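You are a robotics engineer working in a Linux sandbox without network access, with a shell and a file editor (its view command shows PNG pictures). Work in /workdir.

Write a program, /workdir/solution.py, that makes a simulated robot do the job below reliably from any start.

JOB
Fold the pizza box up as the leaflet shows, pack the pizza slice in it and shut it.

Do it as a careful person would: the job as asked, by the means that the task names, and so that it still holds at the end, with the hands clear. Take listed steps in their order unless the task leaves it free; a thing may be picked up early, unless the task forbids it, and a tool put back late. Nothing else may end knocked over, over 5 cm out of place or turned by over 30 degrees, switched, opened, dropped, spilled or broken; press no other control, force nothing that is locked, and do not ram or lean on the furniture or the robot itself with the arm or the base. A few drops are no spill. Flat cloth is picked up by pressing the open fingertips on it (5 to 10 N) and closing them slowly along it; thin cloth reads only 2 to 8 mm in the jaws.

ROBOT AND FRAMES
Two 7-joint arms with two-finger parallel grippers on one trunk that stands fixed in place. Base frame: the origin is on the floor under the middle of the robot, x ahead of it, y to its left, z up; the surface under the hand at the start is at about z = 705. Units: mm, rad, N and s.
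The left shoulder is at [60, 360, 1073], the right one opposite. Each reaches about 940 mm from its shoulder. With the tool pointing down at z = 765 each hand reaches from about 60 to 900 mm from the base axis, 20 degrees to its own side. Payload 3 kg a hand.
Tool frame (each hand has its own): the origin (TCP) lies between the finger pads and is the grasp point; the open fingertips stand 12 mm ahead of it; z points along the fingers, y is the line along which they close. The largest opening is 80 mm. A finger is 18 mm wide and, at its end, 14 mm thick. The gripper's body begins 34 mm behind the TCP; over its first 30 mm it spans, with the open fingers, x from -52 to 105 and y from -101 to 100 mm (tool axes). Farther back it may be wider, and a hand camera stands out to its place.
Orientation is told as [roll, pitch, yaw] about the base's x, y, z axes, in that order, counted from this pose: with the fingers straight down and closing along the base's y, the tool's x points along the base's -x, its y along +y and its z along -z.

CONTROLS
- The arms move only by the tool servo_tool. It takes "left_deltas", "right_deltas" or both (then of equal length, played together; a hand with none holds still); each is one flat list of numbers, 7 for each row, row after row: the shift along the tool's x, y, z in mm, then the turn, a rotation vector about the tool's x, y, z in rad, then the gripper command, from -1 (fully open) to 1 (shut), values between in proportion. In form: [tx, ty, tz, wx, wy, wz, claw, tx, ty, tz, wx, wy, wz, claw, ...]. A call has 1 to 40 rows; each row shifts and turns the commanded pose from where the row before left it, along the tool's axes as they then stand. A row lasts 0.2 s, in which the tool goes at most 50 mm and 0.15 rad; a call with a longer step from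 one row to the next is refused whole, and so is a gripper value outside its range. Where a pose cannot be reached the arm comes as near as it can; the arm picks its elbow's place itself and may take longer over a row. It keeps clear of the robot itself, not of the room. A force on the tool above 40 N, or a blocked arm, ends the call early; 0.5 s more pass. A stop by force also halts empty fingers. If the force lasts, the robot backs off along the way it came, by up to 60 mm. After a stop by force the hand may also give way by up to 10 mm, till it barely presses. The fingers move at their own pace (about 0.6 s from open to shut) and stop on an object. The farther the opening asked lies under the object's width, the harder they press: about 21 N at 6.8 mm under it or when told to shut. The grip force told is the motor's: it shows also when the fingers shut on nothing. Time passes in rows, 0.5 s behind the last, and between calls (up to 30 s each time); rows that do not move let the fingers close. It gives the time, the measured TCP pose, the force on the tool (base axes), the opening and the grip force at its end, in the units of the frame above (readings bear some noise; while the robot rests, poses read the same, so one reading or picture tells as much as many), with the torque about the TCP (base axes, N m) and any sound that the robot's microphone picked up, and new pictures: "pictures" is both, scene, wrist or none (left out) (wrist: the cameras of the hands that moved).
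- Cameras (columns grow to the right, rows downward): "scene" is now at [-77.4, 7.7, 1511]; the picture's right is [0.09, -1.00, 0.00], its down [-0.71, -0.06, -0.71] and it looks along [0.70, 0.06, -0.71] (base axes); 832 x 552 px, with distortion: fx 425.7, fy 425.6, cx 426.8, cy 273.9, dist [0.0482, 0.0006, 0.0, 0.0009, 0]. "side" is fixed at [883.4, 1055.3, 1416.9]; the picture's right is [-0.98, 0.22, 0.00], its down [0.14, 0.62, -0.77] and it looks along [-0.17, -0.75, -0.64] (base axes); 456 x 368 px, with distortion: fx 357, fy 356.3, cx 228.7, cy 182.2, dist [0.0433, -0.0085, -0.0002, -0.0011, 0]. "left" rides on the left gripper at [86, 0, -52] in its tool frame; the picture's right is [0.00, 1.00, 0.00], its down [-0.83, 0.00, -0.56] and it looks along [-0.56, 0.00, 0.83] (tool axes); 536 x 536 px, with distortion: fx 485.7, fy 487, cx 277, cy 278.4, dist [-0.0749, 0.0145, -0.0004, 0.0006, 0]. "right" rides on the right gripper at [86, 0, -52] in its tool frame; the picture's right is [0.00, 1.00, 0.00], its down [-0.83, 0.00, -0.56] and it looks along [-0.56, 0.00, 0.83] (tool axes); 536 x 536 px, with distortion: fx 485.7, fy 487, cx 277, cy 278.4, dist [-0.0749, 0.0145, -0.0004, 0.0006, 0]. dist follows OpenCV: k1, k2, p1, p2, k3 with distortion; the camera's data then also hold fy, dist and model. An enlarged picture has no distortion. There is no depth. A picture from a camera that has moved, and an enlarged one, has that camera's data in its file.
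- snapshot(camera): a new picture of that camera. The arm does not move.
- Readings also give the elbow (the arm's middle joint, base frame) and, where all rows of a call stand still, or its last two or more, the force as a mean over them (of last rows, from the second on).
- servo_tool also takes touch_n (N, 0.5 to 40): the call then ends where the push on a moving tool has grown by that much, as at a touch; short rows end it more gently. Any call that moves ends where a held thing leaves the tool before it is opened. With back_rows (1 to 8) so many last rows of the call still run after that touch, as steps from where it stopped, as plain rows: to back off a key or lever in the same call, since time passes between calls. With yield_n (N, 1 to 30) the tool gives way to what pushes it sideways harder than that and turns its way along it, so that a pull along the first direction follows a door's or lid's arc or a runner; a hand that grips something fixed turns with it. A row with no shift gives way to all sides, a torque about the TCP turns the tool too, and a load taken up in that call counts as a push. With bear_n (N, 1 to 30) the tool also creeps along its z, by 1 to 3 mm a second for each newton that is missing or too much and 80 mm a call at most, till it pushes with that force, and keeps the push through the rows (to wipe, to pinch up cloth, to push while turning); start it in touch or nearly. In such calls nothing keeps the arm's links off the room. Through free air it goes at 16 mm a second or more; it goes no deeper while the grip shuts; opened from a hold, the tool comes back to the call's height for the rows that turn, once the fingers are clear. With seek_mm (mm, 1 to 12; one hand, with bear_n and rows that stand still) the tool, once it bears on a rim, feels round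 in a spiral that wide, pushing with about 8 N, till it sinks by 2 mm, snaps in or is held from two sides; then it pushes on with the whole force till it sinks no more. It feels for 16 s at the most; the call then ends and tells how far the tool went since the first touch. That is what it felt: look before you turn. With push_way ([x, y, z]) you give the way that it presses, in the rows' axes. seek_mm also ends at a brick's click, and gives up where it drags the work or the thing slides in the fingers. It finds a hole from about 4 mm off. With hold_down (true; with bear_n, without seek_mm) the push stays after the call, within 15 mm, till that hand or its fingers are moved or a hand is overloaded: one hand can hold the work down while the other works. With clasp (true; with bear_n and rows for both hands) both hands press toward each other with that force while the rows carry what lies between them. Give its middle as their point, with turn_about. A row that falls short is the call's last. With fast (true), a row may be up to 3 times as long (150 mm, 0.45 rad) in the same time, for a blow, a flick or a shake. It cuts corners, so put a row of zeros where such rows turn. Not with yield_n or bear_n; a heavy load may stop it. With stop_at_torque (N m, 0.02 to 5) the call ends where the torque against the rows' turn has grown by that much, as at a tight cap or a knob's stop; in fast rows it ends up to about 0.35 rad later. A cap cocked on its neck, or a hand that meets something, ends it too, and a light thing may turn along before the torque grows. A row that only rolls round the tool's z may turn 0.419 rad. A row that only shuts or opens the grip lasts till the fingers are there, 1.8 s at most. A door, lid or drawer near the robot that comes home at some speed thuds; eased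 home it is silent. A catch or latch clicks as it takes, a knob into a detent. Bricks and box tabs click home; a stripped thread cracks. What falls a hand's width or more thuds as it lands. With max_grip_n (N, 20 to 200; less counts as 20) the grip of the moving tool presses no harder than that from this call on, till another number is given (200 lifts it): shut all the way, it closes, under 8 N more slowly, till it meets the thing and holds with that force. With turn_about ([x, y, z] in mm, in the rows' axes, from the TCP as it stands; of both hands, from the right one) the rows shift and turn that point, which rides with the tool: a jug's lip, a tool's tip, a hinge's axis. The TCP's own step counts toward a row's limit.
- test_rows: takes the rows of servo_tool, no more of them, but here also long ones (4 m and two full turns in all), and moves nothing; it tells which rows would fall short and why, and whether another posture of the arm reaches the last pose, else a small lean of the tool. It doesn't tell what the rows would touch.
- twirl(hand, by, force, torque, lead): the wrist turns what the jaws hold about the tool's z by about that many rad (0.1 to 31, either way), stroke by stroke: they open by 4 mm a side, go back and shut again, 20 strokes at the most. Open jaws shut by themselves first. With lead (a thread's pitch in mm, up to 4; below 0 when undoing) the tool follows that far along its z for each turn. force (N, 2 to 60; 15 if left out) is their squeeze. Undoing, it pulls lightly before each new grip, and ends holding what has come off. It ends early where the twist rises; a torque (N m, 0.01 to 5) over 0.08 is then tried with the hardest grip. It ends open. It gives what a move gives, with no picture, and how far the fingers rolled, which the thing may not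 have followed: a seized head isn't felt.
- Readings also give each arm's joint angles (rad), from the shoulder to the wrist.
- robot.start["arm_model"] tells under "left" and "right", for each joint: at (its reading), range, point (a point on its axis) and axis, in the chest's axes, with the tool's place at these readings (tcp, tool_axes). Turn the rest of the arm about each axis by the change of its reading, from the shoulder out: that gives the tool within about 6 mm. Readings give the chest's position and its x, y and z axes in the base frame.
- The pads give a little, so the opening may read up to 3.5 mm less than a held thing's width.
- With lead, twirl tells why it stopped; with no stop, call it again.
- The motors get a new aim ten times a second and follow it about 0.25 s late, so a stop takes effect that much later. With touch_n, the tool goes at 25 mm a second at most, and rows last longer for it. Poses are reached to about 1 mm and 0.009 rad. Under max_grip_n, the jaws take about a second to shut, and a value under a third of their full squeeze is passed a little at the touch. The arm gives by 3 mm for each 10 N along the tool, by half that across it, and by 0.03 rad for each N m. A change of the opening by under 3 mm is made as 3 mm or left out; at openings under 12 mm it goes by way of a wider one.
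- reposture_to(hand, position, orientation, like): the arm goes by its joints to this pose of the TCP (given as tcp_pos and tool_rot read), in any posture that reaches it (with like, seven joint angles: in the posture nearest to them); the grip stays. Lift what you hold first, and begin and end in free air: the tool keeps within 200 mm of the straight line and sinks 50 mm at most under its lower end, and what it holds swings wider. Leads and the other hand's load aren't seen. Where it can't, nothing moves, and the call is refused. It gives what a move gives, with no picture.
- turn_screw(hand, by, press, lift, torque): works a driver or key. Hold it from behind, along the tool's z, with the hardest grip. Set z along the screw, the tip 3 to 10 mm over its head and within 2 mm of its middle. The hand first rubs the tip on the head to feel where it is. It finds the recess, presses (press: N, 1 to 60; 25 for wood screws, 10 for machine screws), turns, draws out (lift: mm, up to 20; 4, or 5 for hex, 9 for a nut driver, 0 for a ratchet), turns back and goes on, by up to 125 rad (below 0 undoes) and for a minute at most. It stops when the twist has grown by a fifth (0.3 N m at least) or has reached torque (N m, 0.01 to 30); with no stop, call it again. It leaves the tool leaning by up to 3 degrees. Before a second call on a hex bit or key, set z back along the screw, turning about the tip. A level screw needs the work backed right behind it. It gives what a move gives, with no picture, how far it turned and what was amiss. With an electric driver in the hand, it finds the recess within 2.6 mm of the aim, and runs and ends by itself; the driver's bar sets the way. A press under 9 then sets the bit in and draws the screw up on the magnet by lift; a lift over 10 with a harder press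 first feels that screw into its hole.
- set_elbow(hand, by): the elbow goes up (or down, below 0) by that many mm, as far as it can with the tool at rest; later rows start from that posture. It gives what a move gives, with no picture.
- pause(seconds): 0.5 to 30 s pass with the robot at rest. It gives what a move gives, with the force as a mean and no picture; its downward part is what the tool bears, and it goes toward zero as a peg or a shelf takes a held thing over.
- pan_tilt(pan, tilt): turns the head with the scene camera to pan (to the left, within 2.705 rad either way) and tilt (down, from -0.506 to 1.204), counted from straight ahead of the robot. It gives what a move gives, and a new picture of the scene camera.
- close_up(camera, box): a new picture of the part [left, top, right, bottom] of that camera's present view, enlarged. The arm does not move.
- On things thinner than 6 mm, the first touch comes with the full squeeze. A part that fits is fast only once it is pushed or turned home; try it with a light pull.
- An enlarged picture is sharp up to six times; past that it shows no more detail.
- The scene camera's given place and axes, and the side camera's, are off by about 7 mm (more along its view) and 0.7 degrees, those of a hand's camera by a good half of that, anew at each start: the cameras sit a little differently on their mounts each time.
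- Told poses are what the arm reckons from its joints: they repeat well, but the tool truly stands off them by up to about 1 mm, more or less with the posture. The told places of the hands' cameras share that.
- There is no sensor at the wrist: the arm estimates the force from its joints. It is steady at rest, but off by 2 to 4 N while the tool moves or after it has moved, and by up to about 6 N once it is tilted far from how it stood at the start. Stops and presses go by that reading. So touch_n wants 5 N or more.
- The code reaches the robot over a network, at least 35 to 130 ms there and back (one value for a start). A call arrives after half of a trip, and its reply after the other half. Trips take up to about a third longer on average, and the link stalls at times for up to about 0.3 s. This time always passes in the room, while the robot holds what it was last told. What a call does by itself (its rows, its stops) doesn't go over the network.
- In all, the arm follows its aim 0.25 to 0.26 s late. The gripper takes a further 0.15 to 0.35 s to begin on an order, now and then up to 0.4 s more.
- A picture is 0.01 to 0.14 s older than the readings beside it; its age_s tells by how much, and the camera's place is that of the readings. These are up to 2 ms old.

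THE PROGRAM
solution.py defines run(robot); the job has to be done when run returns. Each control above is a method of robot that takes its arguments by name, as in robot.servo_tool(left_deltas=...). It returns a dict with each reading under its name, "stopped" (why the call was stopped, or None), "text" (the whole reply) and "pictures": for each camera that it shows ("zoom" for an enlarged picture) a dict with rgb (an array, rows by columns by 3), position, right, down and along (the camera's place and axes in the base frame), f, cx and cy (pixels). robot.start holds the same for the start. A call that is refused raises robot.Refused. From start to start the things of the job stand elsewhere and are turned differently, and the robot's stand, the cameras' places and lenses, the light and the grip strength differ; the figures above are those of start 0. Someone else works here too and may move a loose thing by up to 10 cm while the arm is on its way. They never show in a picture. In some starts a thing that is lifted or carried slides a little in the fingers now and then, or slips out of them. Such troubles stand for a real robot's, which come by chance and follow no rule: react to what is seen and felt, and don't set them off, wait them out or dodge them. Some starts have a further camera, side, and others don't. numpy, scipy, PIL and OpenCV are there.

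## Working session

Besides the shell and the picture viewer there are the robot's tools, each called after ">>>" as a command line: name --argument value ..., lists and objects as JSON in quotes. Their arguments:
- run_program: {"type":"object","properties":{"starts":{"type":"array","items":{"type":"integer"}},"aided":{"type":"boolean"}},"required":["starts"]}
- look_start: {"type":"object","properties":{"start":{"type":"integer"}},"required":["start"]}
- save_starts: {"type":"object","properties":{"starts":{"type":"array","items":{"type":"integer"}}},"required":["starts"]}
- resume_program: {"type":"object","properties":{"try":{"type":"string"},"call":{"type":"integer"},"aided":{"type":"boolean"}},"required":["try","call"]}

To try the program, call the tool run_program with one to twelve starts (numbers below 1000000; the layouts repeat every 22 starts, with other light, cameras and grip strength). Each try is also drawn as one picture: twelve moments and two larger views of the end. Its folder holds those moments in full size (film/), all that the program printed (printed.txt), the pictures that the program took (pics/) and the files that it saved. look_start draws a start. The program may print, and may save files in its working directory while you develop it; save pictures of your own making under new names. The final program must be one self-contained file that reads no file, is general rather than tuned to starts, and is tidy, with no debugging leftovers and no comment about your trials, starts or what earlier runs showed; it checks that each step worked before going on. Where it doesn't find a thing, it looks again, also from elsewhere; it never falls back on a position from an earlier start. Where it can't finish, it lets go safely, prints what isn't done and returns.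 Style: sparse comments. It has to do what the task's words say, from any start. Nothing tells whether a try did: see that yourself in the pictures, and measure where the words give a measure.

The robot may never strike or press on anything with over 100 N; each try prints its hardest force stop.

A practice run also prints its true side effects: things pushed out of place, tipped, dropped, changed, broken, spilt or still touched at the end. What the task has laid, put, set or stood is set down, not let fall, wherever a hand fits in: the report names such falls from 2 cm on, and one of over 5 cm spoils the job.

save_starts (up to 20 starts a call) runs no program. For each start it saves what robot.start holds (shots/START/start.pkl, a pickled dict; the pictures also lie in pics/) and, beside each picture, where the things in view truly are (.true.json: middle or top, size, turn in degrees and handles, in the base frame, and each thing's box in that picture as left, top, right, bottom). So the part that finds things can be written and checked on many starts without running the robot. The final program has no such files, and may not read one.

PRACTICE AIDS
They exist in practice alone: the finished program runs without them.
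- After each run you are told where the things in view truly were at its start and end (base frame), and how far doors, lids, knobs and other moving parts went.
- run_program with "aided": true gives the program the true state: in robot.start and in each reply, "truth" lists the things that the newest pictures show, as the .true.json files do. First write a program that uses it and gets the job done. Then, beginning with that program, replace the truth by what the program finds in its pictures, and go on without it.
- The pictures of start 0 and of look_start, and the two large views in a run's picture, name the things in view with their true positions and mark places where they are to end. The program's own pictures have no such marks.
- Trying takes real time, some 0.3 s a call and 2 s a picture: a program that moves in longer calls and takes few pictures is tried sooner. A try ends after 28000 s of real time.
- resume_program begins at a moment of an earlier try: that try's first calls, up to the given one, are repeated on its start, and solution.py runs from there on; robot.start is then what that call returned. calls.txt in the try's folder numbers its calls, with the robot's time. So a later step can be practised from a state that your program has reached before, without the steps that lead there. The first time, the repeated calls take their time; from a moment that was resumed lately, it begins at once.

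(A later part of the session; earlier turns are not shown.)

>>> run_program --starts '[268,269,270,271,272,273,274,275,276,277,278,279]'

```text
start 268: the program ran to its end; ended at 948 s after 418 calls; force stops 0; side effects: none; picture: runs/090_start268/film.png
truly, at the start (base frame, mm): pizza box middle [615.0, 35.0, 706.0], turned -19.0 degrees; pizza slice middle [605.0, -288.0, 726.0], turned -69.0 degrees; pizza box inside top [615.0, 36.0, 708.0], turned -19.0 degrees; pizza box left back ear middle [547.0, 164.0, 706.0], turned to 0.0 degrees (shut 90.0, open 0.0); pizza box left side middle [514.0, 69.0, 706.0], turned to -0.0 degrees (shut 90.0, open 0.0); pizza box back wall middle [648.0, 133.0, 706.0], turned to -0.0 degrees (shut 90.0, open 0.0); pizza box left lid wing middle [592.0, 260.0, 706.0], turned to 0.0 degrees (shut 90.0, open 0.0); pizza box left front ear middle [482.0, -26.0, 706.0], turned to -0.0 degrees (shut 90.0, open 0.0); pizza box lid middle [680.0, 226.0, 706.0], turned to 0.0 degrees (shut 90.0, open 0.0); pizza box front wall middle [581.0, -63.0, 706.0], turned to -0.0 degrees (shut 90.0, open 0.0); pizza box right back ear middle [747.0, 96.0, 706.0], turned to 0.0 degrees (shut 90.0, open 0.0); pizza box wall top middle [571.0, -95.0, 706.0], turned to -0.0 degrees (shut 90.0, open 0.0); pizza box right side middle [715.0, 1.0, 706.0], turned to -0.0 degrees (shut 90.0, open 0.0); pizza box right lid wing middle [770.0, 199.0, 706.0], turned to 0.0 degrees (shut 90.0, open 0.0); pizza box lid flap middle [710.0, 315.0, 706.0], turned to 0.0 degrees (shut 90.0, open 0.0); pizza box inner wall middle [560.0, -125.0, 706.0], turned to -0.0 degrees (shut 90.0, open 0.0)
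truly, at the end (base frame, mm): pizza box inside top [563.0, 79.0, 708.0], turned 6.0 degrees; pizza box wall top middle [570.0, 6.0, 765.0], turned to 90.7 degrees (shut 90.0, open 0.0); pizza box front wall middle [570.0, 3.0, 736.0], turned to 89.5 degrees (shut 90.0, open 0.0); pizza box inner wall middle [570.0, 10.0, 736.0], turned to 88.6 degrees (shut 90.0, open 0.0); pizza box lid flap middle [569.0, 14.0, 735.0], turned to 85.7 degrees (shut 90.0, open 0.0); pizza box back wall middle [556.0, 152.0, 736.0], turned to 88.0 degrees (shut 90.0, open 0.0); pizza box lid middle [563.0, 84.0, 763.0], turned to 94.2 degrees (shut 90.0, open 0.0); pizza plate middle [610.0, -286.0, 714.0], turned -69.0 degrees; pizza box right lid wing middle [633.0, 88.0, 741.0], turned to 94.3 degrees (shut 90.0, open 0.0); pizza box left lid wing middle [492.0, 74.0, 741.0], turned to 92.6 degrees (shut 90.0, open 0.0); pizza box left side middle [487.0, 69.0, 736.0], turned to 89.7 degrees (shut 90.0, open 0.0); pizza box right side middle [640.0, 84.0, 736.0], turned to 89.7 degrees (shut 90.0, open 0.0); pizza box leaflet middle [941.0, 365.0, 838.0], turned -88.0 degrees
truly, parts that move: pizza box left back ear turns from 90 (shut) to 0 (open) degrees: 0 at the start, -30 to 148.1 on the way, 89.5 at the end; pizza box left side turns from 90 (shut) to 0 (open) degrees: -0 at the start, -0 to 149 on the way, 89.7 at the end; pizza box back wall turns from 90 (shut) to 0 (open) degrees: -0 at the start, -2.9 to 90.4 on the way, 88 at the end; pizza box left lid wing turns from 90 (shut) to 0 (open) degrees: 0 at the start, 0 to 159.5 on the way, 92.6 at the end; pizza box left front ear turns from 90 (shut) to 0 (open) degrees: -0 at the start, -29.6 to 144.7 on the way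, 89.6 at the end; pizza box lid turns from 90 (shut) to 0 (open) degrees: 0 at the start, -0.9 to 94.2 on the way, 94.2 at the end; pizza box front wall turns from 90 (shut) to 0 (open) degrees: -0 at the start, -3.9 to 90.5 on the way, 89.5 at the end; pizza box right back ear turns from 90 (shut) to 0 (open) degrees: 0 at the start, -31.5 to 146.5 on the way, 89.5 at the end
The box is folded, packed and shut.

start 269: the program ran to its end; ended at 857 s after 370 calls; force stops 0; side effects: none; picture: runs/090_start269/film.png
truly, at the start (base frame, mm): pizza box middle [637.0, 255.0, 706.0], turned 14.0 degrees; pizza slice middle [630.0, -77.0, 726.0], turned -93.0 degrees; pizza box inside top [637.0, 257.0, 708.0], turned 14.0 degrees; pizza plate middle [635.0, -77.0, 714.0], turned -93.0 degrees; pizza box inner wall middle [677.0, 91.0, 706.0], turned to -0.0 degrees (shut 90.0, open 0.0); pizza box left front ear middle [558.0, 133.0, 706.0], turned to -0.0 degrees (shut 90.0, open 0.0); pizza box wall top middle [670.0, 122.0, 706.0], turned to -0.0 degrees (shut 90.0, open 0.0); pizza box front wall middle [662.0, 154.0, 706.0], turned to -0.0 degrees (shut 90.0, open 0.0); pizza box left lid wing middle [497.0, 433.0, 706.0], turned to 0.0 degrees (shut 90.0, open 0.0); pizza box left back ear middle [511.0, 327.0, 706.0], turned to 0.0 degrees (shut 90.0, open 0.0); pizza box lid middle [589.0, 452.0, 706.0], turned to 0.0 degrees (shut 90.0, open 0.0); pizza box back wall middle [613.0, 356.0, 706.0], turned to -0.0 degrees (shut 90.0, open 0.0); pizza box lid flap middle [567.0, 543.0, 706.0], turned to 0.0 degrees (shut 90.0, open 0.0); pizza box left side middle [534.0, 230.0, 706.0], turned to -0.0 degrees (shut 90.0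, open 0.0); pizza box right front ear middle [764.0, 183.0, 706.0], turned to -0.0 degrees (shut 90.0, open 0.0); pizza box right lid wing middle [680.0, 477.0, 706.0], turned to 0.0 degrees (shut 90.0, open 0.0)
truly, at the end (base frame, mm): pizza box inside top [568.0, 137.0, 708.0], turned 6.0 degrees; pizza box wall top middle [575.0, 65.0, 765.0], turned to 91.2 degrees (shut 90.0, open 0.0); pizza box front wall middle [576.0, 62.0, 736.0], turned to 89.5 degrees (shut 90.0, open 0.0); pizza box inner wall middle [575.0, 69.0, 736.0], turned to 88.1 degrees (shut 90.0, open 0.0); pizza box lid flap middle [575.0, 73.0, 738.0], turned to 87.0 degrees (shut 90.0, open 0.0); pizza plate middle [635.0, -77.0, 714.0], turned -93.0 degrees; pizza box back wall middle [561.0, 210.0, 736.0], turned to 88.1 degrees (shut 90.0, open 0.0); pizza box lid middle [567.0, 143.0, 764.0], turned to 92.9 degrees (shut 90.0, open 0.0); pizza box right lid wing middle [638.0, 147.0, 742.0], turned to 94.9 degrees (shut 90.0, open 0.0); pizza box left lid wing middle [497.0, 132.0, 742.0], turned to 92.4 degrees (shut 90.0, open 0.0); pizza box right side middle [645.0, 144.0, 736.0], turned to 89.4 degrees (shut 90.0, open 0.0); pizza box left side middle [492.0, 128.0, 736.0], turned to 89.4 degrees (shut 90.0, open 0.0); coffee mill middle [790.0, -370.0, 788.0], turned -90.0 degrees; coffee mill drawer middle [768.0, -370.0, 737.0], slid to 0.0 (shut 0.0, open 75.0); coffee mill crank middle [790.0, -437.0, 903.0], turned to 0.0 degrees (shut 0.0, open 360.0)
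truly, parts that move: pizza box inner wall turns from 90 (shut) to 0 (open) degrees: -0 at the start, -2.1 to 103.8 on the way, 88.1 at the end; pizza box left front ear turns from 90 (shut) to 0 (open) degrees: -0 at the start, -26.3 to 145.4 on the way, 89.6 at the end; pizza box wall top turns from 90 (shut) to 0 (open) degrees: -0 at the start, -0.2 to 123.8 on the way, 91.2 at the end; pizza box front wall turns from 90 (shut) to 0 (open) degrees: -0 at the start, -3.3 to 90.5 on the way, 89.5 at the end; pizza box left lid wing turns from 90 (shut) to 0 (open) degrees: 0 at the start, 0 to 160.4 on the way, 92.4 at the end; pizza box left back ear turns from 90 (shut) to 0 (open) degrees: 0 at the start, -26.7 to 148 on the way, 89.5 at the end; pizza box lid turns from 90 (shut) to 0 (open) degrees: 0 at the start, -0.9 to 92.9 on the way, 92.9 at the end; pizza box back wall turns from 90 (shut) to 0 (open) degrees: -0 at the start, -1.3 to 90.4 on the way, 88.1 at the end
The box is folded, packed and shut.

start 270: the program ran to its end; ended at 881 s after 379 calls; force stops 0; side effects: none; picture: runs/090_start270/film.png
truly, at the start (base frame, mm): pizza box middle [727.0, 214.0, 706.0], turned 19.0 degrees; pizza slice middle [752.0, -138.0, 726.0], turned -75.0 degrees; pizza box inside top [727.0, 216.0, 708.0], turned 19.0 degrees; pizza box left back ear middle [594.0, 274.0, 706.0], turned to 0.0 degrees (shut 90.0, open 0.0); pizza box left lid wing middle [571.0, 377.0, 706.0], turned to 0.0 degrees (shut 90.0, open 0.0); pizza box left side middle [627.0, 179.0, 706.0], turned to -0.0 degrees (shut 90.0, open 0.0); pizza box back wall middle [693.0, 312.0, 706.0], turned to -0.0 degrees (shut 90.0, open 0.0); pizza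 box lid middle [661.0, 405.0, 706.0], turned to 0.0 degrees (shut 90.0, open 0.0); pizza box left front ear middle [660.0, 85.0, 706.0], turned to -0.0 degrees (shut 90.0, open 0.0); pizza box lid flap middle [630.0, 493.0, 706.0], turned to 0.0 degrees (shut 90.0, open 0.0); pizza box front wall middle [761.0, 116.0, 706.0], turned to -0.0 degrees (shut 90.0, open 0.0); pizza box right back ear middle [795.0, 343.0, 706.0], turned to 0.0 degrees (shut 90.0, open 0.0); pizza box right lid wing middle [749.0, 439.0, 706.0], turned to 0.0 degrees (shut 90.0, open 0.0); pizza box right side middle [828.0, 249.0, 706.0], turned to -0.0 degrees (shut 90.0, open 0.0); pizza box wall top middle [772.0, 85.0, 706.0], turned to -0.0 degrees (shut 90.0, open 0.0); pizza plate middle [756.0, -137.0, 714.0], turned -75.0 degrees
truly, at the end (base frame, mm): pizza box middle [643.0, 62.0, 706.0], turned 5.0 degrees; pizza box inside top [643.0, 64.0, 708.0], turned 5.0 degrees; pizza box wall top middle [649.0, -9.0, 765.0], turned to 91.1 degrees (shut 90.0, open 0.0); pizza box front wall middle [649.0, -12.0, 736.0], turned to 89.5 degrees (shut 90.0, open 0.0); pizza box inner wall middle [648.0, -5.0, 736.0], turned to 88.2 degrees (shut 90.0, open 0.0); pizza box lid flap middle [648.0, -1.0, 738.0], turned to 86.8 degrees (shut 90.0, open 0.0); pizza plate middle [756.0, -137.0, 714.0], turned -75.0 degrees; pizza box back wall middle [636.0, 137.0, 736.0], turned to 87.9 degrees (shut 90.0, open 0.0); pizza box lid middle [642.0, 69.0, 764.0], turned to 93.0 degrees (shut 90.0, open 0.0); pizza box left lid wing middle [571.0, 60.0, 742.0], turned to 92.2 degrees (shut 90.0, open 0.0); pizza box right lid wing middle [712.0, 72.0, 742.0], turned to 94.4 degrees (shut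 90.0, open 0.0); pizza box left side middle [566.0, 55.0, 736.0], turned to 89.8 degrees (shut 90.0, open 0.0); pizza box right side middle [719.0, 68.0, 736.0], turned to 89.8 degrees (shut 90.0, open 0.0); coffee mill crank middle [890.0, -487.0, 903.0], turned to 0.0 degrees (shut 0.0, open 360.0); coffee mill drawer middle [868.0, -420.0, 737.0], slid to 0.0 (shut 0.0, open 75.0); coffee mill middle [890.0, -420.0, 788.0], turned -90.0 degrees
truly, parts that move: pizza box left back ear turns from 90 (shut) to 0 (open) degrees: 0 at the start, -29.3 to 148.4 on the way, 89.5 at the end; pizza box left lid wing turns from 90 (shut) to 0 (open) degrees: 0 at the start, 0 to 159.7 on the way, 92.2 at the end; pizza box left side turns from 90 (shut) to 0 (open) degrees: -0 at the start, -0.9 to 148.8 on the way, 89.8 at the end; pizza box back wall turns from 90 (shut) to 0 (open) degrees: -0 at the start, -3.3 to 90.4 on the way, 87.9 at the end; pizza box lid turns from 90 (shut) to 0 (open) degrees: 0 at the start, -0.7 to 93 on the way, 93 at the end; pizza box left front ear turns from 90 (shut) to 0 (open) degrees: -0 at the start, -28.9 to 143.7 on the way, 89.6 at the end; pizza box lid flap turns from 90 (shut) to 0 (open) degrees: 0 at the start, 0 to 119.4 on the way, 86.8 at the end; pizza box front wall turns from 90 (shut) to 0 (open) degrees: -0 at the start, -2.7 to 90.5 on the way, 89.5 at the end
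The box is folded, packed and shut.

start 271: the program ran to its end; ended at 895 s after 418 calls; force stops 0; side effects: none; picture: runs/090_start271/film.png
truly, at the start (base frame, mm): pizza box middle [654.0, 172.0, 706.0], turned -20.0 degrees; pizza slice middle [665.0, -188.0, 726.0], turned -89.0 degrees; pizza box inside top [654.0, 174.0, 708.0], turned -20.0 degrees; pizza box left back ear middle [588.0, 302.0, 706.0], turned to 0.0 degrees (shut 90.0, open 0.0); pizza box left lid wing middle [634.0, 397.0, 706.0], turned to 0.0 degrees (shut 90.0, open 0.0); pizza box back wall middle [689.0, 270.0, 706.0], turned to -0.0 degrees (shut 90.0, open 0.0); pizza box left side middle [554.0, 208.0, 706.0], turned to -0.0 degrees (shut 90.0, open 0.0); pizza box lid middle [722.0, 362.0, 706.0], turned to 0.0 degrees (shut 90.0, open 0.0); pizza plate middle [669.0, -188.0, 714.0], turned -89.0 degrees; pizza box right back ear middle [787.0, 231.0, 706.0], turned to 0.0 degrees (shut 90.0, open 0.0); pizza box lid flap middle [754.0, 451.0, 706.0], turned to 0.0 degrees (shut 90.0, open 0.0); pizza box inner wall middle [597.0, 13.0, 706.0], turned to -0.0 degrees (shut 90.0, open 0.0); pizza box right lid wing middle [812.0, 334.0, 706.0], turned to 0.0 degrees (shut 90.0, open 0.0); pizza box left front ear middle [520.0, 114.0, 706.0], turned to -0.0 degrees (shut 90.0, open 0.0); pizza box right side middle [754.0, 136.0, 706.0], turned to -0.0 degrees (shut 90.0, open 0.0); pizza box front wall middle [619.0, 74.0, 706.0], turned to -0.0 degrees (shut 90.0, open 0.0)
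truly, at the end (base frame, mm): pizza box middle [585.0, 78.0, 706.0], turned 6.0 degrees; pizza box inside top [585.0, 79.0, 708.0], turned 6.0 degrees; pizza box wall top middle [592.0, 7.0, 765.0], turned to 90.8 degrees (shut 90.0, open 0.0); pizza box front wall middle [593.0, 4.0, 736.0], turned to 89.5 degrees (shut 90.0, open 0.0); pizza box inner wall middle [592.0, 11.0, 736.0], turned to 88.5 degrees (shut 90.0, open 0.0); pizza box lid flap middle [591.0, 15.0, 736.0], turned to 86.0 degrees (shut 90.0, open 0.0); pizza plate middle [669.0, -188.0, 714.0], turned -89.0 degrees; pizza box back wall middle [577.0, 153.0, 736.0], turned to 88.0 degrees (shut 90.0, open 0.0); pizza box left back ear middle [531.0, 143.0, 736.0], turned to 89.5 degrees (shut 90.0, open 0.0); pizza box lid middle [584.0, 85.0, 763.0], turned to 93.8 degrees (shut 90.0, open 0.0); pizza box right lid wing middle [654.0, 89.0, 741.0], turned to 95.6 degrees (shut 90.0, open 0.0); pizza box left lid wing middle [513.0, 75.0, 741.0], turned to 90.4 degrees (shut 90.0, open 0.0); pizza box right side middle [661.0, 86.0, 736.0], turned to 90.0 degrees (shut 90.0, open 0.0); pizza box left side middle [509.0, 70.0, 736.0], turned to 90.0 degrees (shut 90.0, open 0.0)
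truly, parts that move: pizza box left back ear turns from 90 (shut) to 0 (open) degrees: 0 at the start, -27.8 to 147.7 on the way, 89.5 at the end; pizza box left lid wing turns from 90 (shut) to 0 (open) degrees: 0 at the start, 0 to 158.2 on the way, 90.4 at the end; pizza box back wall turns from 90 (shut) to 0 (open) degrees: -0 at the start, -3.7 to 90.4 on the way, 88 at the end; pizza box left side turns from 90 (shut) to 0 (open) degrees: -0 at the start, -0.9 to 148.4 on the way, 90 at the end; pizza box lid turns from 90 (shut) to 0 (open) degrees: 0 at the start, -0.9 to 93.8 on the way, 93.8 at the end; pizza box right back ear turns from 90 (shut) to 0 (open) degrees: 0 at the start, -28.7 to 146.4 on the way, 89.5 at the end; pizza box lid flap turns from 90 (shut) to 0 (open) degrees: 0 at the start, 0 to 115.4 on the way, 86 at the end; pizza box inner wall turns from 90 (shut) to 0 (open) degrees: -0 at the start, -1.9 to 99.8 on the way, 88.5 at the end
The box is folded, packed and shut.

start 272: the program ran to its end; ended at 902 s after 387 calls; force stops 0; side effects: none; picture: runs/090_start272/film.png
truly, at the start (base frame, mm): pizza box middle [630.0, 131.0, 706.0], turned 10.0 degrees; pizza slice middle [586.0, -232.0, 726.0], turned -85.0 degrees; pizza box inside top [630.0, 133.0, 708.0], turned 10.0 degrees; pizza plate middle [590.0, -232.0, 714.0], turned -85.0 degrees; pizza box back wall middle [612.0, 234.0, 706.0], turned to -0.0 degrees (shut 90.0, open 0.0); pizza box right back ear middle [717.0, 248.0, 706.0], turned to 0.0 degrees (shut 90.0, open 0.0); pizza box left back ear middle [508.0, 212.0, 706.0], turned to 0.0 degrees (shut 90.0, open 0.0); pizza box lid middle [595.0, 331.0, 706.0], turned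 to 0.0 degrees (shut 90.0, open 0.0); pizza box right side middle [735.0, 150.0, 706.0], turned to -0.0 degrees (shut 90.0, open 0.0); pizza box left side middle [525.0, 113.0, 706.0], turned to -0.0 degrees (shut 90.0, open 0.0); pizza box inner wall middle [659.0, -35.0, 706.0], turned to -0.0 degrees (shut 90.0, open 0.0); pizza box left front ear middle [543.0, 15.0, 706.0], turned to -0.0 degrees (shut 90.0, open 0.0); pizza box right lid wing middle [688.0, 350.0, 706.0], turned to 0.0 degrees (shut 90.0, open 0.0); pizza box left lid wing middle [502.0, 318.0, 706.0], turned to 0.0 degrees (shut 90.0, open 0.0); pizza box wall top middle [654.0, -3.0, 706.0], turned to -0.0 degrees (shut 90.0, open 0.0); pizza box front wall middle [648.0, 29.0, 706.0], turned to -0.0 degrees (shut 90.0, open 0.0)
truly, at the end (base frame, mm): pizza box middle [570.0, 77.0, 706.0], turned 5.0 degrees; pizza box inside top [570.0, 79.0, 708.0], turned 5.0 degrees; pizza box wall top middle [577.0, 6.0, 766.0], turned to 85.8 degrees (shut 90.0, open 0.0); pizza box front wall middle [577.0, 3.0, 736.0], turned to 89.5 degrees (shut 90.0, open 0.0); pizza box inner wall middle [576.0, 10.0, 737.0], turned to 93.5 degrees (shut 90.0, open 0.0); pizza box lid flap middle [576.0, 14.0, 739.0], turned to 87.1 degrees (shut 90.0, open 0.0); pizza box back wall middle [563.0, 152.0, 736.0], turned to 87.9 degrees (shut 90.0, open 0.0); pizza plate middle [590.0, -232.0, 714.0], turned -85.0 degrees; pizza box lid middle [569.0, 84.0, 765.0], turned to 92.8 degrees (shut 90.0, open 0.0); pizza box left lid wing middle [499.0, 74.0, 742.0], turned to 92.4 degrees (shut 90.0, open 0.0); pizza box right lid wing middle [639.0, 87.0, 742.0], turned to 95.1 degrees (shut 90.0, open 0.0);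 pizza box left side middle [493.0, 70.0, 736.0], turned to 89.5 degrees (shut 90.0, open 0.0); pizza box right side middle [646.0, 84.0, 736.0], turned to 89.5 degrees (shut 90.0, open 0.0); pizza box leaflet middle [944.0, 416.0, 838.0], turned -97.0 degrees
truly, parts that move: pizza box back wall turns from 90 (shut) to 0 (open) degrees: -0 at the start, -3.1 to 90.4 on the way, 87.9 at the end; pizza box right back ear turns from 90 (shut) to 0 (open) degrees: 0 at the start, -28 to 146.6 on the way, 89.5 at the end; pizza box left back ear turns from 90 (shut) to 0 (open) degrees: 0 at the start, -27.8 to 148.3 on the way, 89.5 at the end; pizza box lid turns from 90 (shut) to 0 (open) degrees: 0 at the start, -0.4 to 92.8 on the way, 92.8 at the end; pizza box right side turns from 90 (shut) to 0 (open) degrees: -0 at the start, -0 to 148.5 on the way, 89.5 at the end; pizza box left side turns from 90 (shut) to 0 (open) degrees: -0 at the start, -0 to 148.4 on the way, 89.5 at the end; pizza box inner wall turns from 90 (shut) to 0 (open) degrees: -0 at the start, -0 to 126.6 on the way, 93.5 at the end; pizza box left front ear turns from 90 (shut) to 0 (open) degrees: -0 at the start, -27.8 to 144.6 on the way, 89.6 at the end
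The box is folded, packed and shut.

start 273: the program ran to its end; ended at 886 s after 383 calls; force stops 0; side effects: none; picture: runs/090_start273/film.png
truly, at the start (base frame, mm): pizza box middle [669.0, 197.0, 706.0], turned -13.0 degrees; pizza slice middle [666.0, -186.0, 726.0], turned -92.0 degrees; pizza box inside top [670.0, 199.0, 708.0], turned -13.0 degrees; pizza plate middle [670.0, -186.0, 714.0], turned -92.0 degrees; pizza box inner wall middle [632.0, 32.0, 706.0], turned to -0.0 degrees (shut 90.0, open 0.0); pizza box wall top middle [639.0, 64.0, 706.0], turned to -0.0 degrees (shut 90.0, open 0.0); pizza box left back ear middle [588.0, 319.0, 706.0], turned to 0.0 degrees (shut 90.0, open 0.0); pizza box left side middle [566.0, 221.0, 706.0], turned to -0.0 degrees (shut 90.0, open 0.0); pizza box back wall middle [692.0, 299.0, 706.0], turned to -0.0 degrees (shut 90.0, open 0.0); pizza box front wall middle [646.0, 96.0, 706.0], turned to -0.0 degrees (shut 90.0, open 0.0); pizza box left lid wing middle [623.0, 419.0, 706.0], turned to 0.0 degrees (shut 90.0, open 0.0); pizza box right front ear middle [750.0, 76.0, 706.0], turned to -0.0 degrees (shut 90.0, open 0.0); pizza box lid middle [714.0, 395.0, 706.0], turned to 0.0 degrees (shut 90.0, open 0.0); pizza box left front ear middle [544.0, 123.0, 706.0], turned to -0.0 degrees (shut 90.0, open 0.0); pizza box right back ear middle [795.0, 271.0, 706.0], turned to 0.0 degrees (shut 90.0, open 0.0); pizza box right side middle [773.0, 174.0, 706.0], turned to -0.0 degrees (shut 90.0, open 0.0)
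truly, at the end (base frame, mm): pizza box middle [588.0, 79.0, 706.0], turned 7.0 degrees; pizza box inside top [588.0, 81.0, 708.0], turned 7.0 degrees; pizza box wall top middle [597.0, 8.0, 766.0], turned to 86.1 degrees (shut 90.0, open 0.0); pizza box front wall middle [597.0, 5.0, 736.0], turned to 89.5 degrees (shut 90.0, open 0.0); pizza box lid flap middle [596.0, 17.0, 739.0], turned to 87.2 degrees (shut 90.0, open 0.0); pizza box inner wall middle [596.0, 12.0, 737.0], turned to 93.2 degrees (shut 90.0, open 0.0); pizza plate middle [670.0, -186.0, 714.0], turned -92.0 degrees; pizza box back wall middle [579.0, 154.0, 736.0], turned to 87.9 degrees (shut 90.0, open 0.0); pizza box lid middle [587.0, 86.0, 765.0], turned to 92.7 degrees (shut 90.0, open 0.0); pizza box left lid wing middle [517.0, 74.0, 743.0], turned to 92.4 degrees (shut 90.0, open 0.0); pizza box right lid wing middle [657.0, 91.0, 743.0], turned to 95.0 degrees (shut 90.0, open 0.0); pizza box left side middle [512.0, 69.0, 736.0], turned to 89.4 degrees (shut 90.0, open 0.0); pizza box right side middle [664.0, 88.0, 736.0], turned to 89.4 degrees (shut 90.0, open 0.0)
truly, parts that move: pizza box inner wall turns from 90 (shut) to 0 (open) degrees: -0 at the start, -0 to 128.8 on the way, 93.2 at the end; pizza box wall top turns from 90 (shut) to 0 (open) degrees: -0 at the start, -0.2 to 88.7 on the way, 86.1 at the end; pizza box left back ear turns from 90 (shut) to 0 (open) degrees: 0 at the start, -31.7 to 148 on the way, 89.5 at the end; pizza box left side turns from 90 (shut) to 0 (open) degrees: -0 at the start, -0.1 to 149.4 on the way, 89.4 at the end; pizza box back wall turns from 90 (shut) to 0 (open) degrees: -0 at the start, -1.8 to 90.4 on the way, 87.9 at the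 end; pizza box front wall turns from 90 (shut) to 0 (open) degrees: -0 at the start, -4.8 to 90.5 on the way, 89.5 at the end; pizza box left lid wing turns from 90 (shut) to 0 (open) degrees: 0 at the start, 0 to 158.8 on the way, 92.4 at the end; pizza box right front ear turns from 90 (shut) to 0 (open) degrees: -0 at the start, -28.6 to 144.7 on the way, 89.6 at the end
The box is folded, packed and shut.

start 274: the program ran to its end; ended at 884 s after 378 calls; force stops 0; side effects: none; picture: runs/090_start274/film.png
truly, at the start (base frame, mm): pizza box middle [609.0, 229.0, 706.0], turned 5.0 degrees; pizza slice middle [569.0, -84.0, 726.0], turned -86.0 degrees; pizza box inside top [609.0, 230.0, 708.0], turned 5.0 degrees; pizza plate middle [573.0, -84.0, 714.0], turned -86.0 degrees; pizza box back wall middle [599.0, 332.0, 706.0], turned to -0.0 degrees (shut 90.0, open 0.0); pizza box lid middle [590.0, 430.0, 706.0], turned to 0.0 degrees (shut 90.0, open 0.0); pizza box left back ear middle [494.0, 318.0, 706.0], turned to 0.0 degrees (shut 90.0, open 0.0); pizza box right back ear middle [705.0, 338.0, 706.0], turned to 0.0 degrees (shut 90.0, open 0.0); pizza box left lid wing middle [496.0, 424.0, 706.0], turned to 0.0 degrees (shut 90.0, open 0.0); pizza box right lid wing middle [683.0, 442.0, 706.0], turned to 0.0 degrees (shut 90.0, open 0.0); pizza box inner wall middle [625.0, 60.0, 706.0], turned to -0.0 degrees (shut 90.0, open 0.0); pizza box lid flap middle [581.0, 523.0, 706.0], turned to 0.0 degrees (shut 90.0, open 0.0); pizza box left side middle [503.0, 219.0, 706.0], turned to -0.0 degrees (shut 90.0, open 0.0); pizza box right side middle [715.0, 239.0, 706.0], turned to -0.0 degrees (shut 90.0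, open 0.0); pizza box wall top middle [622.0, 92.0, 706.0], turned to -0.0 degrees (shut 90.0, open 0.0); coffee mill middle [740.0, -370.0, 788.0], turned -90.0 degrees
truly, at the end (base frame, mm): pizza box inside top [564.0, 130.0, 708.0], turned 5.0 degrees; pizza box wall top middle [570.0, 57.0, 766.0], turned to 85.9 degrees (shut 90.0, open 0.0); pizza plate middle [573.0, -84.0, 714.0], turned -86.0 degrees; pizza box front wall middle [570.0, 54.0, 736.0], turned to 89.5 degrees (shut 90.0, open 0.0); pizza box inner wall middle [569.0, 61.0, 737.0], turned to 93.4 degrees (shut 90.0, open 0.0); pizza box lid flap middle [569.0, 66.0, 737.0], turned to 86.3 degrees (shut 90.0, open 0.0); pizza box back wall middle [557.0, 203.0, 736.0], turned to 87.9 degrees (shut 90.0, open 0.0); pizza box lid middle [563.0, 135.0, 764.0], turned to 93.6 degrees (shut 90.0, open 0.0); pizza box left lid wing middle [492.0, 126.0, 741.0], turned to 92.1 degrees (shut 90.0, open 0.0); pizza box right lid wing middle [634.0, 138.0, 741.0], turned to 93.9 degrees (shut 90.0, open 0.0); pizza box left side middle [487.0, 122.0, 736.0], turned to 89.6 degrees (shut 90.0, open 0.0); pizza box right side middle [640.0, 134.0, 736.0], turned to 89.6 degrees (shut 90.0, open 0.0); coffee mill middle [740.0, -370.0, 788.0], turned -90.0 degrees
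truly, parts that move: pizza box back wall turns from 90 (shut) to 0 (open) degrees: -0 at the start, -2.6 to 90.4 on the way, 87.9 at the end; pizza box lid turns from 90 (shut) to 0 (open) degrees: 0 at the start, -1 to 93.6 on the way, 93.6 at the end; pizza box left back ear turns from 90 (shut) to 0 (open) degrees: 0 at the start, -28.2 to 147.4 on the way, 89.5 at the end; pizza box right back ear turns from 90 (shut) to 0 (open) degrees: 0 at the start, -28 to 147.9 on the way, 89.5 at the end; pizza box left lid wing turns from 90 (shut) to 0 (open) degrees: 0 at the start, 0 to 160.2 on the way, 92.1 at the end; pizza box right lid wing turns from 90 (shut) to 0 (open) degrees: 0 at the start, 0 to 158.6 on the way, 93.9 at the end; pizza box inner wall turns from 90 (shut) to 0 (open) degrees: -0 at the start, -0 to 130.9 on the way, 93.4 at the end; pizza box lid flap turns from 90 (shut) to 0 (open) degrees: 0 at the start, 0 to 117.3 on the way, 86.3 at the end
The box is folded, packed and shut.

start 275: the program ran to its end; ended at 921 s after 414 calls; force stops 0; side effects: none; picture: runs/090_start275/film.png
truly, at the start (base frame, mm): pizza box middle [656.0, 188.0, 706.0], turned -5.0 degrees; pizza slice middle [664.0, -178.0, 726.0], turned -74.0 degrees; pizza box inside top [656.0, 189.0, 708.0], turned -5.0 degrees; pizza plate middle [669.0, -177.0, 714.0], turned -74.0 degrees; pizza box inner wall middle [641.0, 19.0, 706.0], turned to -0.0 degrees (shut 90.0, open 0.0); pizza box wall top middle [644.0, 52.0, 706.0], turned to -0.0 degrees (shut 90.0, open 0.0); pizza box front wall middle [647.0, 84.0, 706.0], turned to -0.0 degrees (shut 90.0, open 0.0); pizza box left back ear middle [559.0, 297.0, 706.0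], turned to 0.0 degrees (shut 90.0, open 0.0); pizza box left side middle [550.0, 197.0, 706.0], turned to -0.0 degrees (shut 90.0, open 0.0); pizza box right front ear middle [753.0, 79.0, 706.0], turned to -0.0 degrees (shut 90.0, open 0.0); pizza box left front ear middle [541.0, 97.0, 706.0], turned to -0.0 degrees (shut 90.0, open 0.0); pizza box left lid wing middle [580.0, 401.0, 706.0], turned to 0.0 degrees (shut 90.0, open 0.0); pizza box back wall middle [665.0, 291.0, 706.0], turned to -0.0 degrees (shut 90.0, open 0.0); pizza box lid middle [674.0, 389.0, 706.0], turned to 0.0 degrees (shut 90.0, open 0.0); pizza box right side middle [762.0, 178.0, 706.0], turned to -0.0 degrees (shut 90.0, open 0.0); coffee mill middle [790.0, -470.0, 788.0], turned -90.0 degrees
truly, at the end (base frame, mm): pizza box inside top [590.0, 81.0, 708.0], turned 6.0 degrees; pizza box wall top middle [597.0, 8.0, 766.0], turned to 85.4 degrees (shut 90.0, open 0.0); pizza box front wall middle [598.0, 5.0, 736.0], turned to 89.5 degrees (shut 90.0, open 0.0); pizza box inner wall middle [597.0, 12.0, 737.0], turned to 93.9 degrees (shut 90.0, open 0.0); pizza box lid flap middle [597.0, 17.0, 737.0], turned to 86.5 degrees (shut 90.0, open 0.0); pizza plate middle [669.0, -177.0, 714.0], turned -74.0 degrees; pizza box back wall middle [583.0, 154.0, 736.0], turned to 87.9 degrees (shut 90.0, open 0.0); pizza box left back ear middle [536.0, 145.0, 736.0], turned to 89.5 degrees (shut 90.0, open 0.0); pizza box lid middle [590.0, 86.0, 764.0], turned to 93.4 degrees (shut 90.0, open 0.0); pizza box left lid wing middle [519.0, 76.0, 742.0], turned to 92.1 degrees (shut 90.0, open 0.0); pizza box right lid wing middle [660.0, 90.0, 742.0], turned to 94.3 degrees (shut 90.0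, open 0.0); pizza box left side middle [514.0, 71.0, 736.0], turned to 89.6 degrees (shut 90.0, open 0.0); pizza box right side middle [667.0, 87.0, 736.0], turned to 89.6 degrees (shut 90.0, open 0.0)
truly, parts that move: pizza box inner wall turns from 90 (shut) to 0 (open) degrees: -0 at the start, -0 to 130 on the way, 93.9 at the end; pizza box wall top turns from 90 (shut) to 0 (open) degrees: -0 at the start, -0.2 to 88.6 on the way, 85.4 at the end; pizza box front wall turns from 90 (shut) to 0 (open) degrees: -0 at the start, -1.8 to 90.5 on the way, 89.5 at the end; pizza box left back ear turns from 90 (shut) to 0 (open) degrees: 0 at the start, -27.8 to 148.3 on the way, 89.5 at the end; pizza box left side turns from 90 (shut) to 0 (open) degrees: -0 at the start, -0 to 148.3 on the way, 89.6 at the end; pizza box right front ear turns from 90 (shut) to 0 (open) degrees: -0 at the start, -31 to 144.7 on the way, 89.6 at the end; pizza box left front ear turns from 90 (shut) to 0 (open) degrees: -0 at the start, -27.8 to 145.2 on the way, 89.6 at the end; pizza box left lid wing turns from 90 (shut) to 0 (open) degrees: 0 at the start, 0 to 158.3 on the way, 92.1 at the end
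The box is folded, packed and shut.

start 276: the program ran to its end; ended at 921 s after 395 calls; force stops 0; side effects: none; picture: runs/090_start276/film.png
truly, at the start (base frame, mm): pizza box middle [601.0, 223.0, 706.0], turned 26.0 degrees; pizza slice middle [560.0, -74.0, 726.0], turned -89.0 degrees; pizza box inside top [601.0, 225.0, 708.0], turned 26.0 degrees; pizza box left back ear middle [463.0, 268.0, 706.0], turned to 0.0 degrees (shut 90.0, open 0.0); pizza box left lid wing middle [428.0, 368.0, 706.0], turned to 0.0 degrees (shut 90.0, open 0.0); pizza box back wall middle [557.0, 317.0, 706.0], turned to -0.0 degrees (shut 90.0, open 0.0); pizza box lid middle [514.0, 406.0, 706.0], turned to 0.0 degrees (shut 90.0, open 0.0); pizza box left side middle [506.0, 177.0, 706.0], turned to -0.0 degrees (shut 90.0, open 0.0); pizza box lid flap middle [474.0, 490.0, 706.0], turned to 0.0 degrees (shut 90.0, open 0.0); pizza plate middle [565.0, -74.0, 714.0], turned -89.0 degrees; pizza box right lid wing middle [598.0, 449.0, 706.0], turned to 0.0 degrees (shut 90.0, open 0.0); pizza box right back ear middle [654.0, 359.0, 706.0], turned to 0.0 degrees (shut 90.0, open 0.0); pizza box left front ear middle [549.0, 87.0, 706.0], turned to -0.0 degrees (shut 90.0, open 0.0); pizza box right side middle [697.0, 269.0, 706.0], turned to -0.0 degrees (shut 90.0, open 0.0); pizza box front wall middle [646.0, 130.0, 706.0], turned to -0.0 degrees (shut 90.0, open 0.0); pizza box inner wall middle [675.0, 71.0, 706.0], turned to -0.0 degrees (shut 90.0, open 0.0)
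truly, at the end (base frame, mm): pizza box middle [566.0, 138.0, 706.0], turned 4.0 degrees; pizza box inside top [566.0, 140.0, 708.0], turned 4.0 degrees; pizza box wall top middle [571.0, 67.0, 765.0], turned to 90.7 degrees (shut 90.0, open 0.0); pizza plate middle [565.0, -74.0, 714.0], turned -89.0 degrees; pizza box front wall middle [572.0, 64.0, 736.0], turned to 89.5 degrees (shut 90.0, open 0.0); pizza box inner wall middle [571.0, 71.0, 736.0], turned to 88.6 degrees (shut 90.0, open 0.0); pizza box lid flap middle [571.0, 76.0, 736.0], turned to 86.1 degrees (shut 90.0, open 0.0); pizza box back wall middle [560.0, 213.0, 736.0], turned to 88.0 degrees (shut 90.0, open 0.0); pizza box lid middle [565.0, 145.0, 763.0], turned to 93.8 degrees (shut 90.0, open 0.0); pizza box left lid wing middle [495.0, 137.0, 741.0], turned to 92.6 degrees (shut 90.0, open 0.0); pizza box right lid wing middle [635.0, 148.0, 741.0], turned to 96.5 degrees (shut 90.0, open 0.0); pizza box left side middle [489.0, 132.0, 736.0], turned to 89.9 degrees (shut 90.0, open 0.0); pizza box right side middle [642.0, 144.0, 736.0], turned to 90.1 degrees (shut 90.0, open 0.0); coffee mill middle [740.0, -370.0, 788.0], turned -90.0 degrees; coffee mill crank middle [740.0, -437.0, 903.0], turned to 0.0 degrees (shut 0.0, open 360.0); coffee mill drawer middle [718.0, -370.0, 737.0], slid to 0.0 (shut 0.0, open 75.0)
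truly, parts that move: pizza box left back ear turns from 90 (shut) to 0 (open) degrees: 0 at the start, -27.8 to 147.7 on the way, 89.5 at the end; pizza box left lid wing turns from 90 (shut) to 0 (open) degrees: 0 at the start, 0 to 162.8 on the way, 92.6 at the end; pizza box back wall turns from 90 (shut) to 0 (open) degrees: -0 at the start, -5.2 to 90.4 on the way, 88 at the end; pizza box lid turns from 90 (shut) to 0 (open) degrees: 0 at the start, -1 to 93.8 on the way, 93.8 at the end; pizza box left side turns from 90 (shut) to 0 (open) degrees: -0 at the start, -0 to 148.3 on the way, 89.9 at the end; pizza box lid flap turns from 90 (shut) to 0 (open) degrees: 0 at the start, 0 to 115.1 on the way, 86.1 at the end; pizza box right lid wing turns from 90 (shut) to 0 (open) degrees: 0 at the start, 0 to 162.7 on the way, 96.5 at the end; pizza box right back ear turns from 90 (shut) to 0 (open) degrees: 0 at the start, -27.8 to 146.7 on the way, 89.5 at the end
The box is folded, packed and shut.

start 277: the program ran to its end; ended at 860 s after 375 calls; force stops 0; side effects: none; picture: runs/090_start277/film.png
truly, at the start (base frame, mm): pizza box middle [589.0, 66.0, 706.0], turned 26.0 degrees; pizza slice middle [584.0, -278.0, 726.0], turned -76.0 degrees; pizza box inside top [588.0, 67.0, 708.0], turned 26.0 degrees; pizza plate middle [588.0, -276.0, 714.0], turned -76.0 degrees; pizza box lid middle [500.0, 247.0, 706.0], turned to 0.0 degrees (shut 90.0, open 0.0); pizza box back wall middle [543.0, 159.0, 706.0], turned to -0.0 degrees (shut 90.0, open 0.0); pizza box left lid wing middle [414.0, 209.0, 706.0], turned to 0.0 degrees (shut 90.0, open 0.0); pizza box left back ear middle [450.0, 109.0, 706.0], turned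 to 0.0 degrees (shut 90.0, open 0.0); pizza box right lid wing middle [583.0, 292.0, 706.0], turned to 0.0 degrees (shut 90.0, open 0.0); pizza box lid flap middle [458.0, 332.0, 706.0], turned to 0.0 degrees (shut 90.0, open 0.0); pizza box right back ear middle [640.0, 202.0, 706.0], turned to 0.0 degrees (shut 90.0, open 0.0); pizza box left side middle [494.0, 19.0, 706.0], turned to -0.0 degrees (shut 90.0, open 0.0); pizza box left front ear middle [538.0, -71.0, 706.0], turned to -0.0 degrees (shut 90.0, open 0.0); pizza box right side middle [684.0, 113.0, 706.0], turned to -0.0 degrees (shut 90.0, open 0.0); pizza box inner wall middle [663.0, -86.0, 706.0], turned to -0.0 degrees (shut 90.0, open 0.0); coffee mill crank middle [740.0, -637.0, 903.0], turned to 0.0 degrees (shut 0.0, open 360.0)
truly, at the end (base frame, mm): pizza box middle [567.0, 78.0, 706.0], turned 6.0 degrees; pizza slice middle [567.0, 78.0, 724.0], turned -85.0 degrees; pizza box inside top [567.0, 80.0, 708.0], turned 6.0 degrees; pizza box wall top middle [574.0, 8.0, 766.0], turned to 86.1 degrees (shut 90.0, open 0.0); pizza box front wall middle [575.0, 4.0, 736.0], turned to 89.5 degrees (shut 90.0, open 0.0); pizza box inner wall middle [574.0, 12.0, 737.0], turned to 93.2 degrees (shut 90.0, open 0.0); pizza box lid flap middle [573.0, 16.0, 737.0], turned to 87.5 degrees (shut 90.0, open 0.0); pizza box left front ear middle [527.0, 3.0, 736.0], turned to 89.6 degrees (shut 90.0, open 0.0); pizza box right front ear middle [621.0, 13.0, 736.0], turned to 89.6 degrees (shut 90.0, open 0.0); pizza box back wall middle [559.0, 153.0, 736.0], turned to 88.9 degrees (shut 90.0, open 0.0); pizza box lid middle [566.0, 84.0, 764.0], turned to 92.5 degrees (shut 90.0, open 0.0);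 pizza box left back ear middle [512.0, 144.0, 736.0], turned to 89.5 degrees (shut 90.0, open 0.0); pizza plate middle [588.0, -276.0, 714.0], turned -76.0 degrees; pizza box left lid wing middle [496.0, 74.0, 741.0], turned to 92.1 degrees (shut 90.0, open 0.0); pizza box right lid wing middle [637.0, 89.0, 742.0], turned to 93.9 degrees (shut 90.0, open 0.0); pizza box left side middle [491.0, 70.0, 736.0], turned to 89.4 degrees (shut 90.0, open 0.0)
truly, parts that move: pizza box lid turns from 90 (shut) to 0 (open) degrees: 0 at the start, -1.8 to 92.5 on the way, 92.5 at the end; pizza box back wall turns from 90 (shut) to 0 (open) degrees: -0 at the start, -2.9 to 90.4 on the way, 88.9 at the end; pizza box left lid wing turns from 90 (shut) to 0 (open) degrees: 0 at the start, 0 to 158.9 on the way, 92.1 at the end; pizza box left back ear turns from 90 (shut) to 0 (open) degrees: 0 at the start, -28.1 to 148.3 on the way, 89.5 at the end; pizza box right lid wing turns from 90 (shut) to 0 (open) degrees: 0 at the start, 0 to 158.8 on the way, 93.9 at the end; pizza box lid flap turns from 90 (shut) to 0 (open) degrees: 0 at the start, 0 to 115 on the way, 87.5 at the end; pizza box right back ear turns from 90 (shut) to 0 (open) degrees: 0 at the start, -27.9 to 146.3 on the way, 89.5 at the end; pizza box left side turns from 90 (shut) to 0 (open) degrees: -0 at the start, -0 to 148.5 on the way, 89.4 at the end
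The box is folded, packed and shut.

start 278: the program ran to its end; ended at 859 s after 376 calls; force stops 0; side effects: none; picture: runs/090_start278/film.png
truly, at the start (base frame, mm): pizza box middle [577.0, 104.0, 706.0], turned 28.0 degrees; pizza slice middle [599.0, -220.0, 726.0], turned -93.0 degrees; pizza box inside top [577.0, 105.0, 708.0], turned 28.0 degrees; pizza box right lid wing middle [565.0, 330.0, 706.0], turned to 0.0 degrees (shut 90.0, open 0.0); pizza box lid middle [484.0, 283.0, 706.0], turned to 0.0 degrees (shut 90.0, open 0.0); pizza box right back ear middle [625.0, 242.0, 706.0], turned to 0.0 degrees (shut 90.0, open 0.0); pizza box back wall middle [529.0, 196.0, 706.0], turned to -0.0 degrees (shut 90.0, open 0.0); pizza box lid flap middle [440.0, 366.0, 706.0], turned to -0.0 degrees (shut 90.0, open 0.0); pizza box left lid wing middle [399.0, 242.0, 706.0], turned to 0.0 degrees (shut 90.0, open 0.0); pizza box right side middle [672.0, 153.0, 706.0], turned to -0.0 degrees (shut 90.0, open 0.0); pizza plate middle [604.0, -220.0, 714.0], turned -93.0 degrees; pizza box left back ear middle [437.0, 143.0, 706.0], turned to 0.0 degrees (shut 90.0, open 0.0); pizza box left side middle [483.0, 55.0, 706.0], turned to -0.0 degrees (shut 90.0, open 0.0); pizza box left front ear middle [530.0, -34.0, 706.0], turned to -0.0 degrees (shut 90.0, open 0.0); pizza box right front ear middle [718.0, 64.0, 706.0], turned to -0.0 degrees (shut 90.0, open 0.0); pizza box front wall middle [626.0, 12.0, 706.0], turned to -0.0 degrees (shut 90.0, open 0.0)
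truly, at the end (base frame, mm): pizza box middle [562.0, 74.0, 706.0], turned 5.0 degrees; pizza box inside top [561.0, 76.0, 708.0], turned 5.0 degrees; pizza box wall top middle [568.0, 3.0, 765.0], turned to 91.0 degrees (shut 90.0, open 0.0); pizza box front wall middle [569.0, 0.0, 736.0], turned to 89.5 degrees (shut 90.0, open 0.0); pizza box inner wall middle [568.0, 7.0, 736.0], turned to 88.3 degrees (shut 90.0, open 0.0); pizza box lid flap middle [568.0, 11.0, 738.0], turned to 87.9 degrees (shut 90.0, open 0.0); pizza box back wall middle [555.0, 148.0, 736.0], turned to 89.2 degrees (shut 90.0, open 0.0); pizza plate middle [604.0, -220.0, 714.0], turned -93.0 degrees; pizza box lid middle [561.0, 80.0, 764.0], turned to 92.1 degrees (shut 90.0, open 0.0); pizza box right lid wing middle [631.0, 83.0, 742.0], turned to 94.6 degrees (shut 90.0, open 0.0); pizza box left lid wing middle [490.0, 70.0, 742.0], turned to 92.1 degrees (shut 90.0, open 0.0); pizza box right side middle [638.0, 81.0, 736.0], turned to 89.4 degrees (shut 90.0, open 0.0); pizza box left side middle [485.0, 67.0, 736.0], turned to 89.4 degrees (shut 90.0, open 0.0)
truly, parts that move: pizza box right lid wing turns from 90 (shut) to 0 (open) degrees: 0 at the start, 0 to 159.9 on the way, 94.6 at the end; pizza box lid turns from 90 (shut) to 0 (open) degrees: 0 at the start, -0.9 to 92.1 on the way, 92.1 at the end; pizza box right back ear turns from 90 (shut) to 0 (open) degrees: 0 at the start, -27.9 to 147.7 on the way, 89.6 at the end; pizza box back wall turns from 90 (shut) to 0 (open) degrees: -0 at the start, -2.3 to 90.4 on the way, 89.2 at the end; pizza box lid flap turns from 90 (shut) to 0 (open) degrees: -0 at the start, -0 to 116.3 on the way, 87.9 at the end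; pizza box left lid wing turns from 90 (shut) to 0 (open) degrees: 0 at the start, 0 to 159.6 on the way, 92.1 at the end; pizza box right side turns from 90 (shut) to 0 (open) degrees: -0 at the start, -0 to 148.5 on the way, 89.4 at the end; pizza box left back ear turns from 90 (shut) to 0 (open) degrees: 0 at the start, -27.8 to 147.5 on the way, 89.6 at the end
The box is folded, packed and shut.

start 279: the program ran to its end; ended at 849 s after 375 calls; force stops 0; side effects: none; picture: runs/090_start279/film.png
truly, at the start (base frame, mm): pizza box middle [619.0, 116.0, 706.0], turned -6.0 degrees; pizza slice middle [610.0, -229.0, 726.0], turned -107.0 degrees; pizza box inside top [619.0, 118.0, 708.0], turned -6.0 degrees; pizza box left back ear middle [524.0, 227.0, 706.0], turned to 0.0 degrees (shut 90.0, open 0.0); pizza box left lid wing middle [547.0, 331.0, 706.0], turned to 0.0 degrees (shut 90.0, open 0.0); pizza box left side middle [513.0, 128.0, 706.0], turned to -0.0 degrees (shut 90.0, open 0.0); pizza box back wall middle [630.0, 219.0, 706.0], turned to -0.0 degrees (shut 90.0, open 0.0); pizza box lid middle [640.0, 317.0, 706.0], turned to 0.0 degrees (shut 90.0, open 0.0); pizza plate middle [614.0, -231.0, 714.0], turned -107.0 degrees; pizza box left front ear middle [502.0, 28.0, 706.0], turned to -0.0 degrees (shut 90.0, open 0.0); pizza box lid flap middle [651.0, 410.0, 706.0], turned to 0.0 degrees (shut 90.0, open 0.0); pizza box right lid wing middle [734.0, 310.0, 706.0], turned to 0.0 degrees (shut 90.0, open 0.0); pizza box right back ear middle [735.0, 204.0, 706.0], turned to 0.0 degrees (shut 90.0, open 0.0); pizza box inner wall middle [600.0, -52.0, 706.0], turned to -0.0 degrees (shut 90.0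, open 0.0); pizza box front wall middle [607.0, 13.0, 706.0], turned to -0.0 degrees (shut 90.0, open 0.0); pizza box right side middle [724.0, 105.0, 706.0], turned to -0.0 degrees (shut 90.0, open 0.0)
truly, at the end (base frame, mm): pizza box middle [565.0, 74.0, 706.0], turned 6.0 degrees; pizza box inside top [565.0, 76.0, 708.0], turned 6.0 degrees; pizza box wall top middle [572.0, 3.0, 765.0], turned to 90.8 degrees (shut 90.0, open 0.0); pizza box front wall middle [573.0, 0.0, 736.0], turned to 89.5 degrees (shut 90.0, open 0.0); pizza box inner wall middle [572.0, 7.0, 736.0], turned to 88.5 degrees (shut 90.0, open 0.0); pizza box back wall middle [558.0, 149.0, 736.0], turned to 88.0 degrees (shut 90.0, open 0.0); pizza plate middle [614.0, -231.0, 714.0], turned -107.0 degrees; pizza box lid middle [565.0, 81.0, 762.0], turned to 94.6 degrees (shut 90.0, open 0.0); pizza box right lid wing middle [634.0, 86.0, 740.0], turned to 95.4 degrees (shut 90.0, open 0.0); pizza box left lid wing middle [494.0, 72.0, 740.0], turned to 92.1 degrees (shut 90.0, open 0.0); pizza box right side middle [641.0, 82.0, 736.0], turned to 90.6 degrees (shut 90.0, open 0.0); pizza box left side middle [489.0, 67.0, 736.0], turned to 90.3 degrees (shut 90.0, open 0.0); pizza box leaflet middle [934.0, 415.0, 838.0], turned -82.0 degrees
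truly, parts that move: pizza box left back ear turns from 90 (shut) to 0 (open) degrees: 0 at the start, -27.8 to 148.6 on the way, 89.5 at the end; pizza box left lid wing turns from 90 (shut) to 0 (open) degrees: 0 at the start, 0 to 158.8 on the way, 92.1 at the end; pizza box left side turns from 90 (shut) to 0 (open) degrees: -0 at the start, -0 to 148.3 on the way, 90.3 at the end; pizza box back wall turns from 90 (shut) to 0 (open) degrees: -0 at the start, -3.6 to 90.4 on the way, 88 at the end; pizza box lid turns from 90 (shut) to 0 (open) degrees: 0 at the start, -1 to 94.6 on the way, 94.6 at the end; pizza box left front ear turns from 90 (shut) to 0 (open) degrees: -0 at the start, -27.8 to 144.6 on the way, 89.6 at the end; pizza box lid flap turns from 90 (shut) to 0 (open) degrees: 0 at the start, 0 to 118.9 on the way, 85.2 at the end; pizza box right lid wing turns from 90 (shut) to 0 (open) degrees: 0 at the start, 0 to 161.2 on the way, 95.4 at the end
The box is folded, packed and shut.
```

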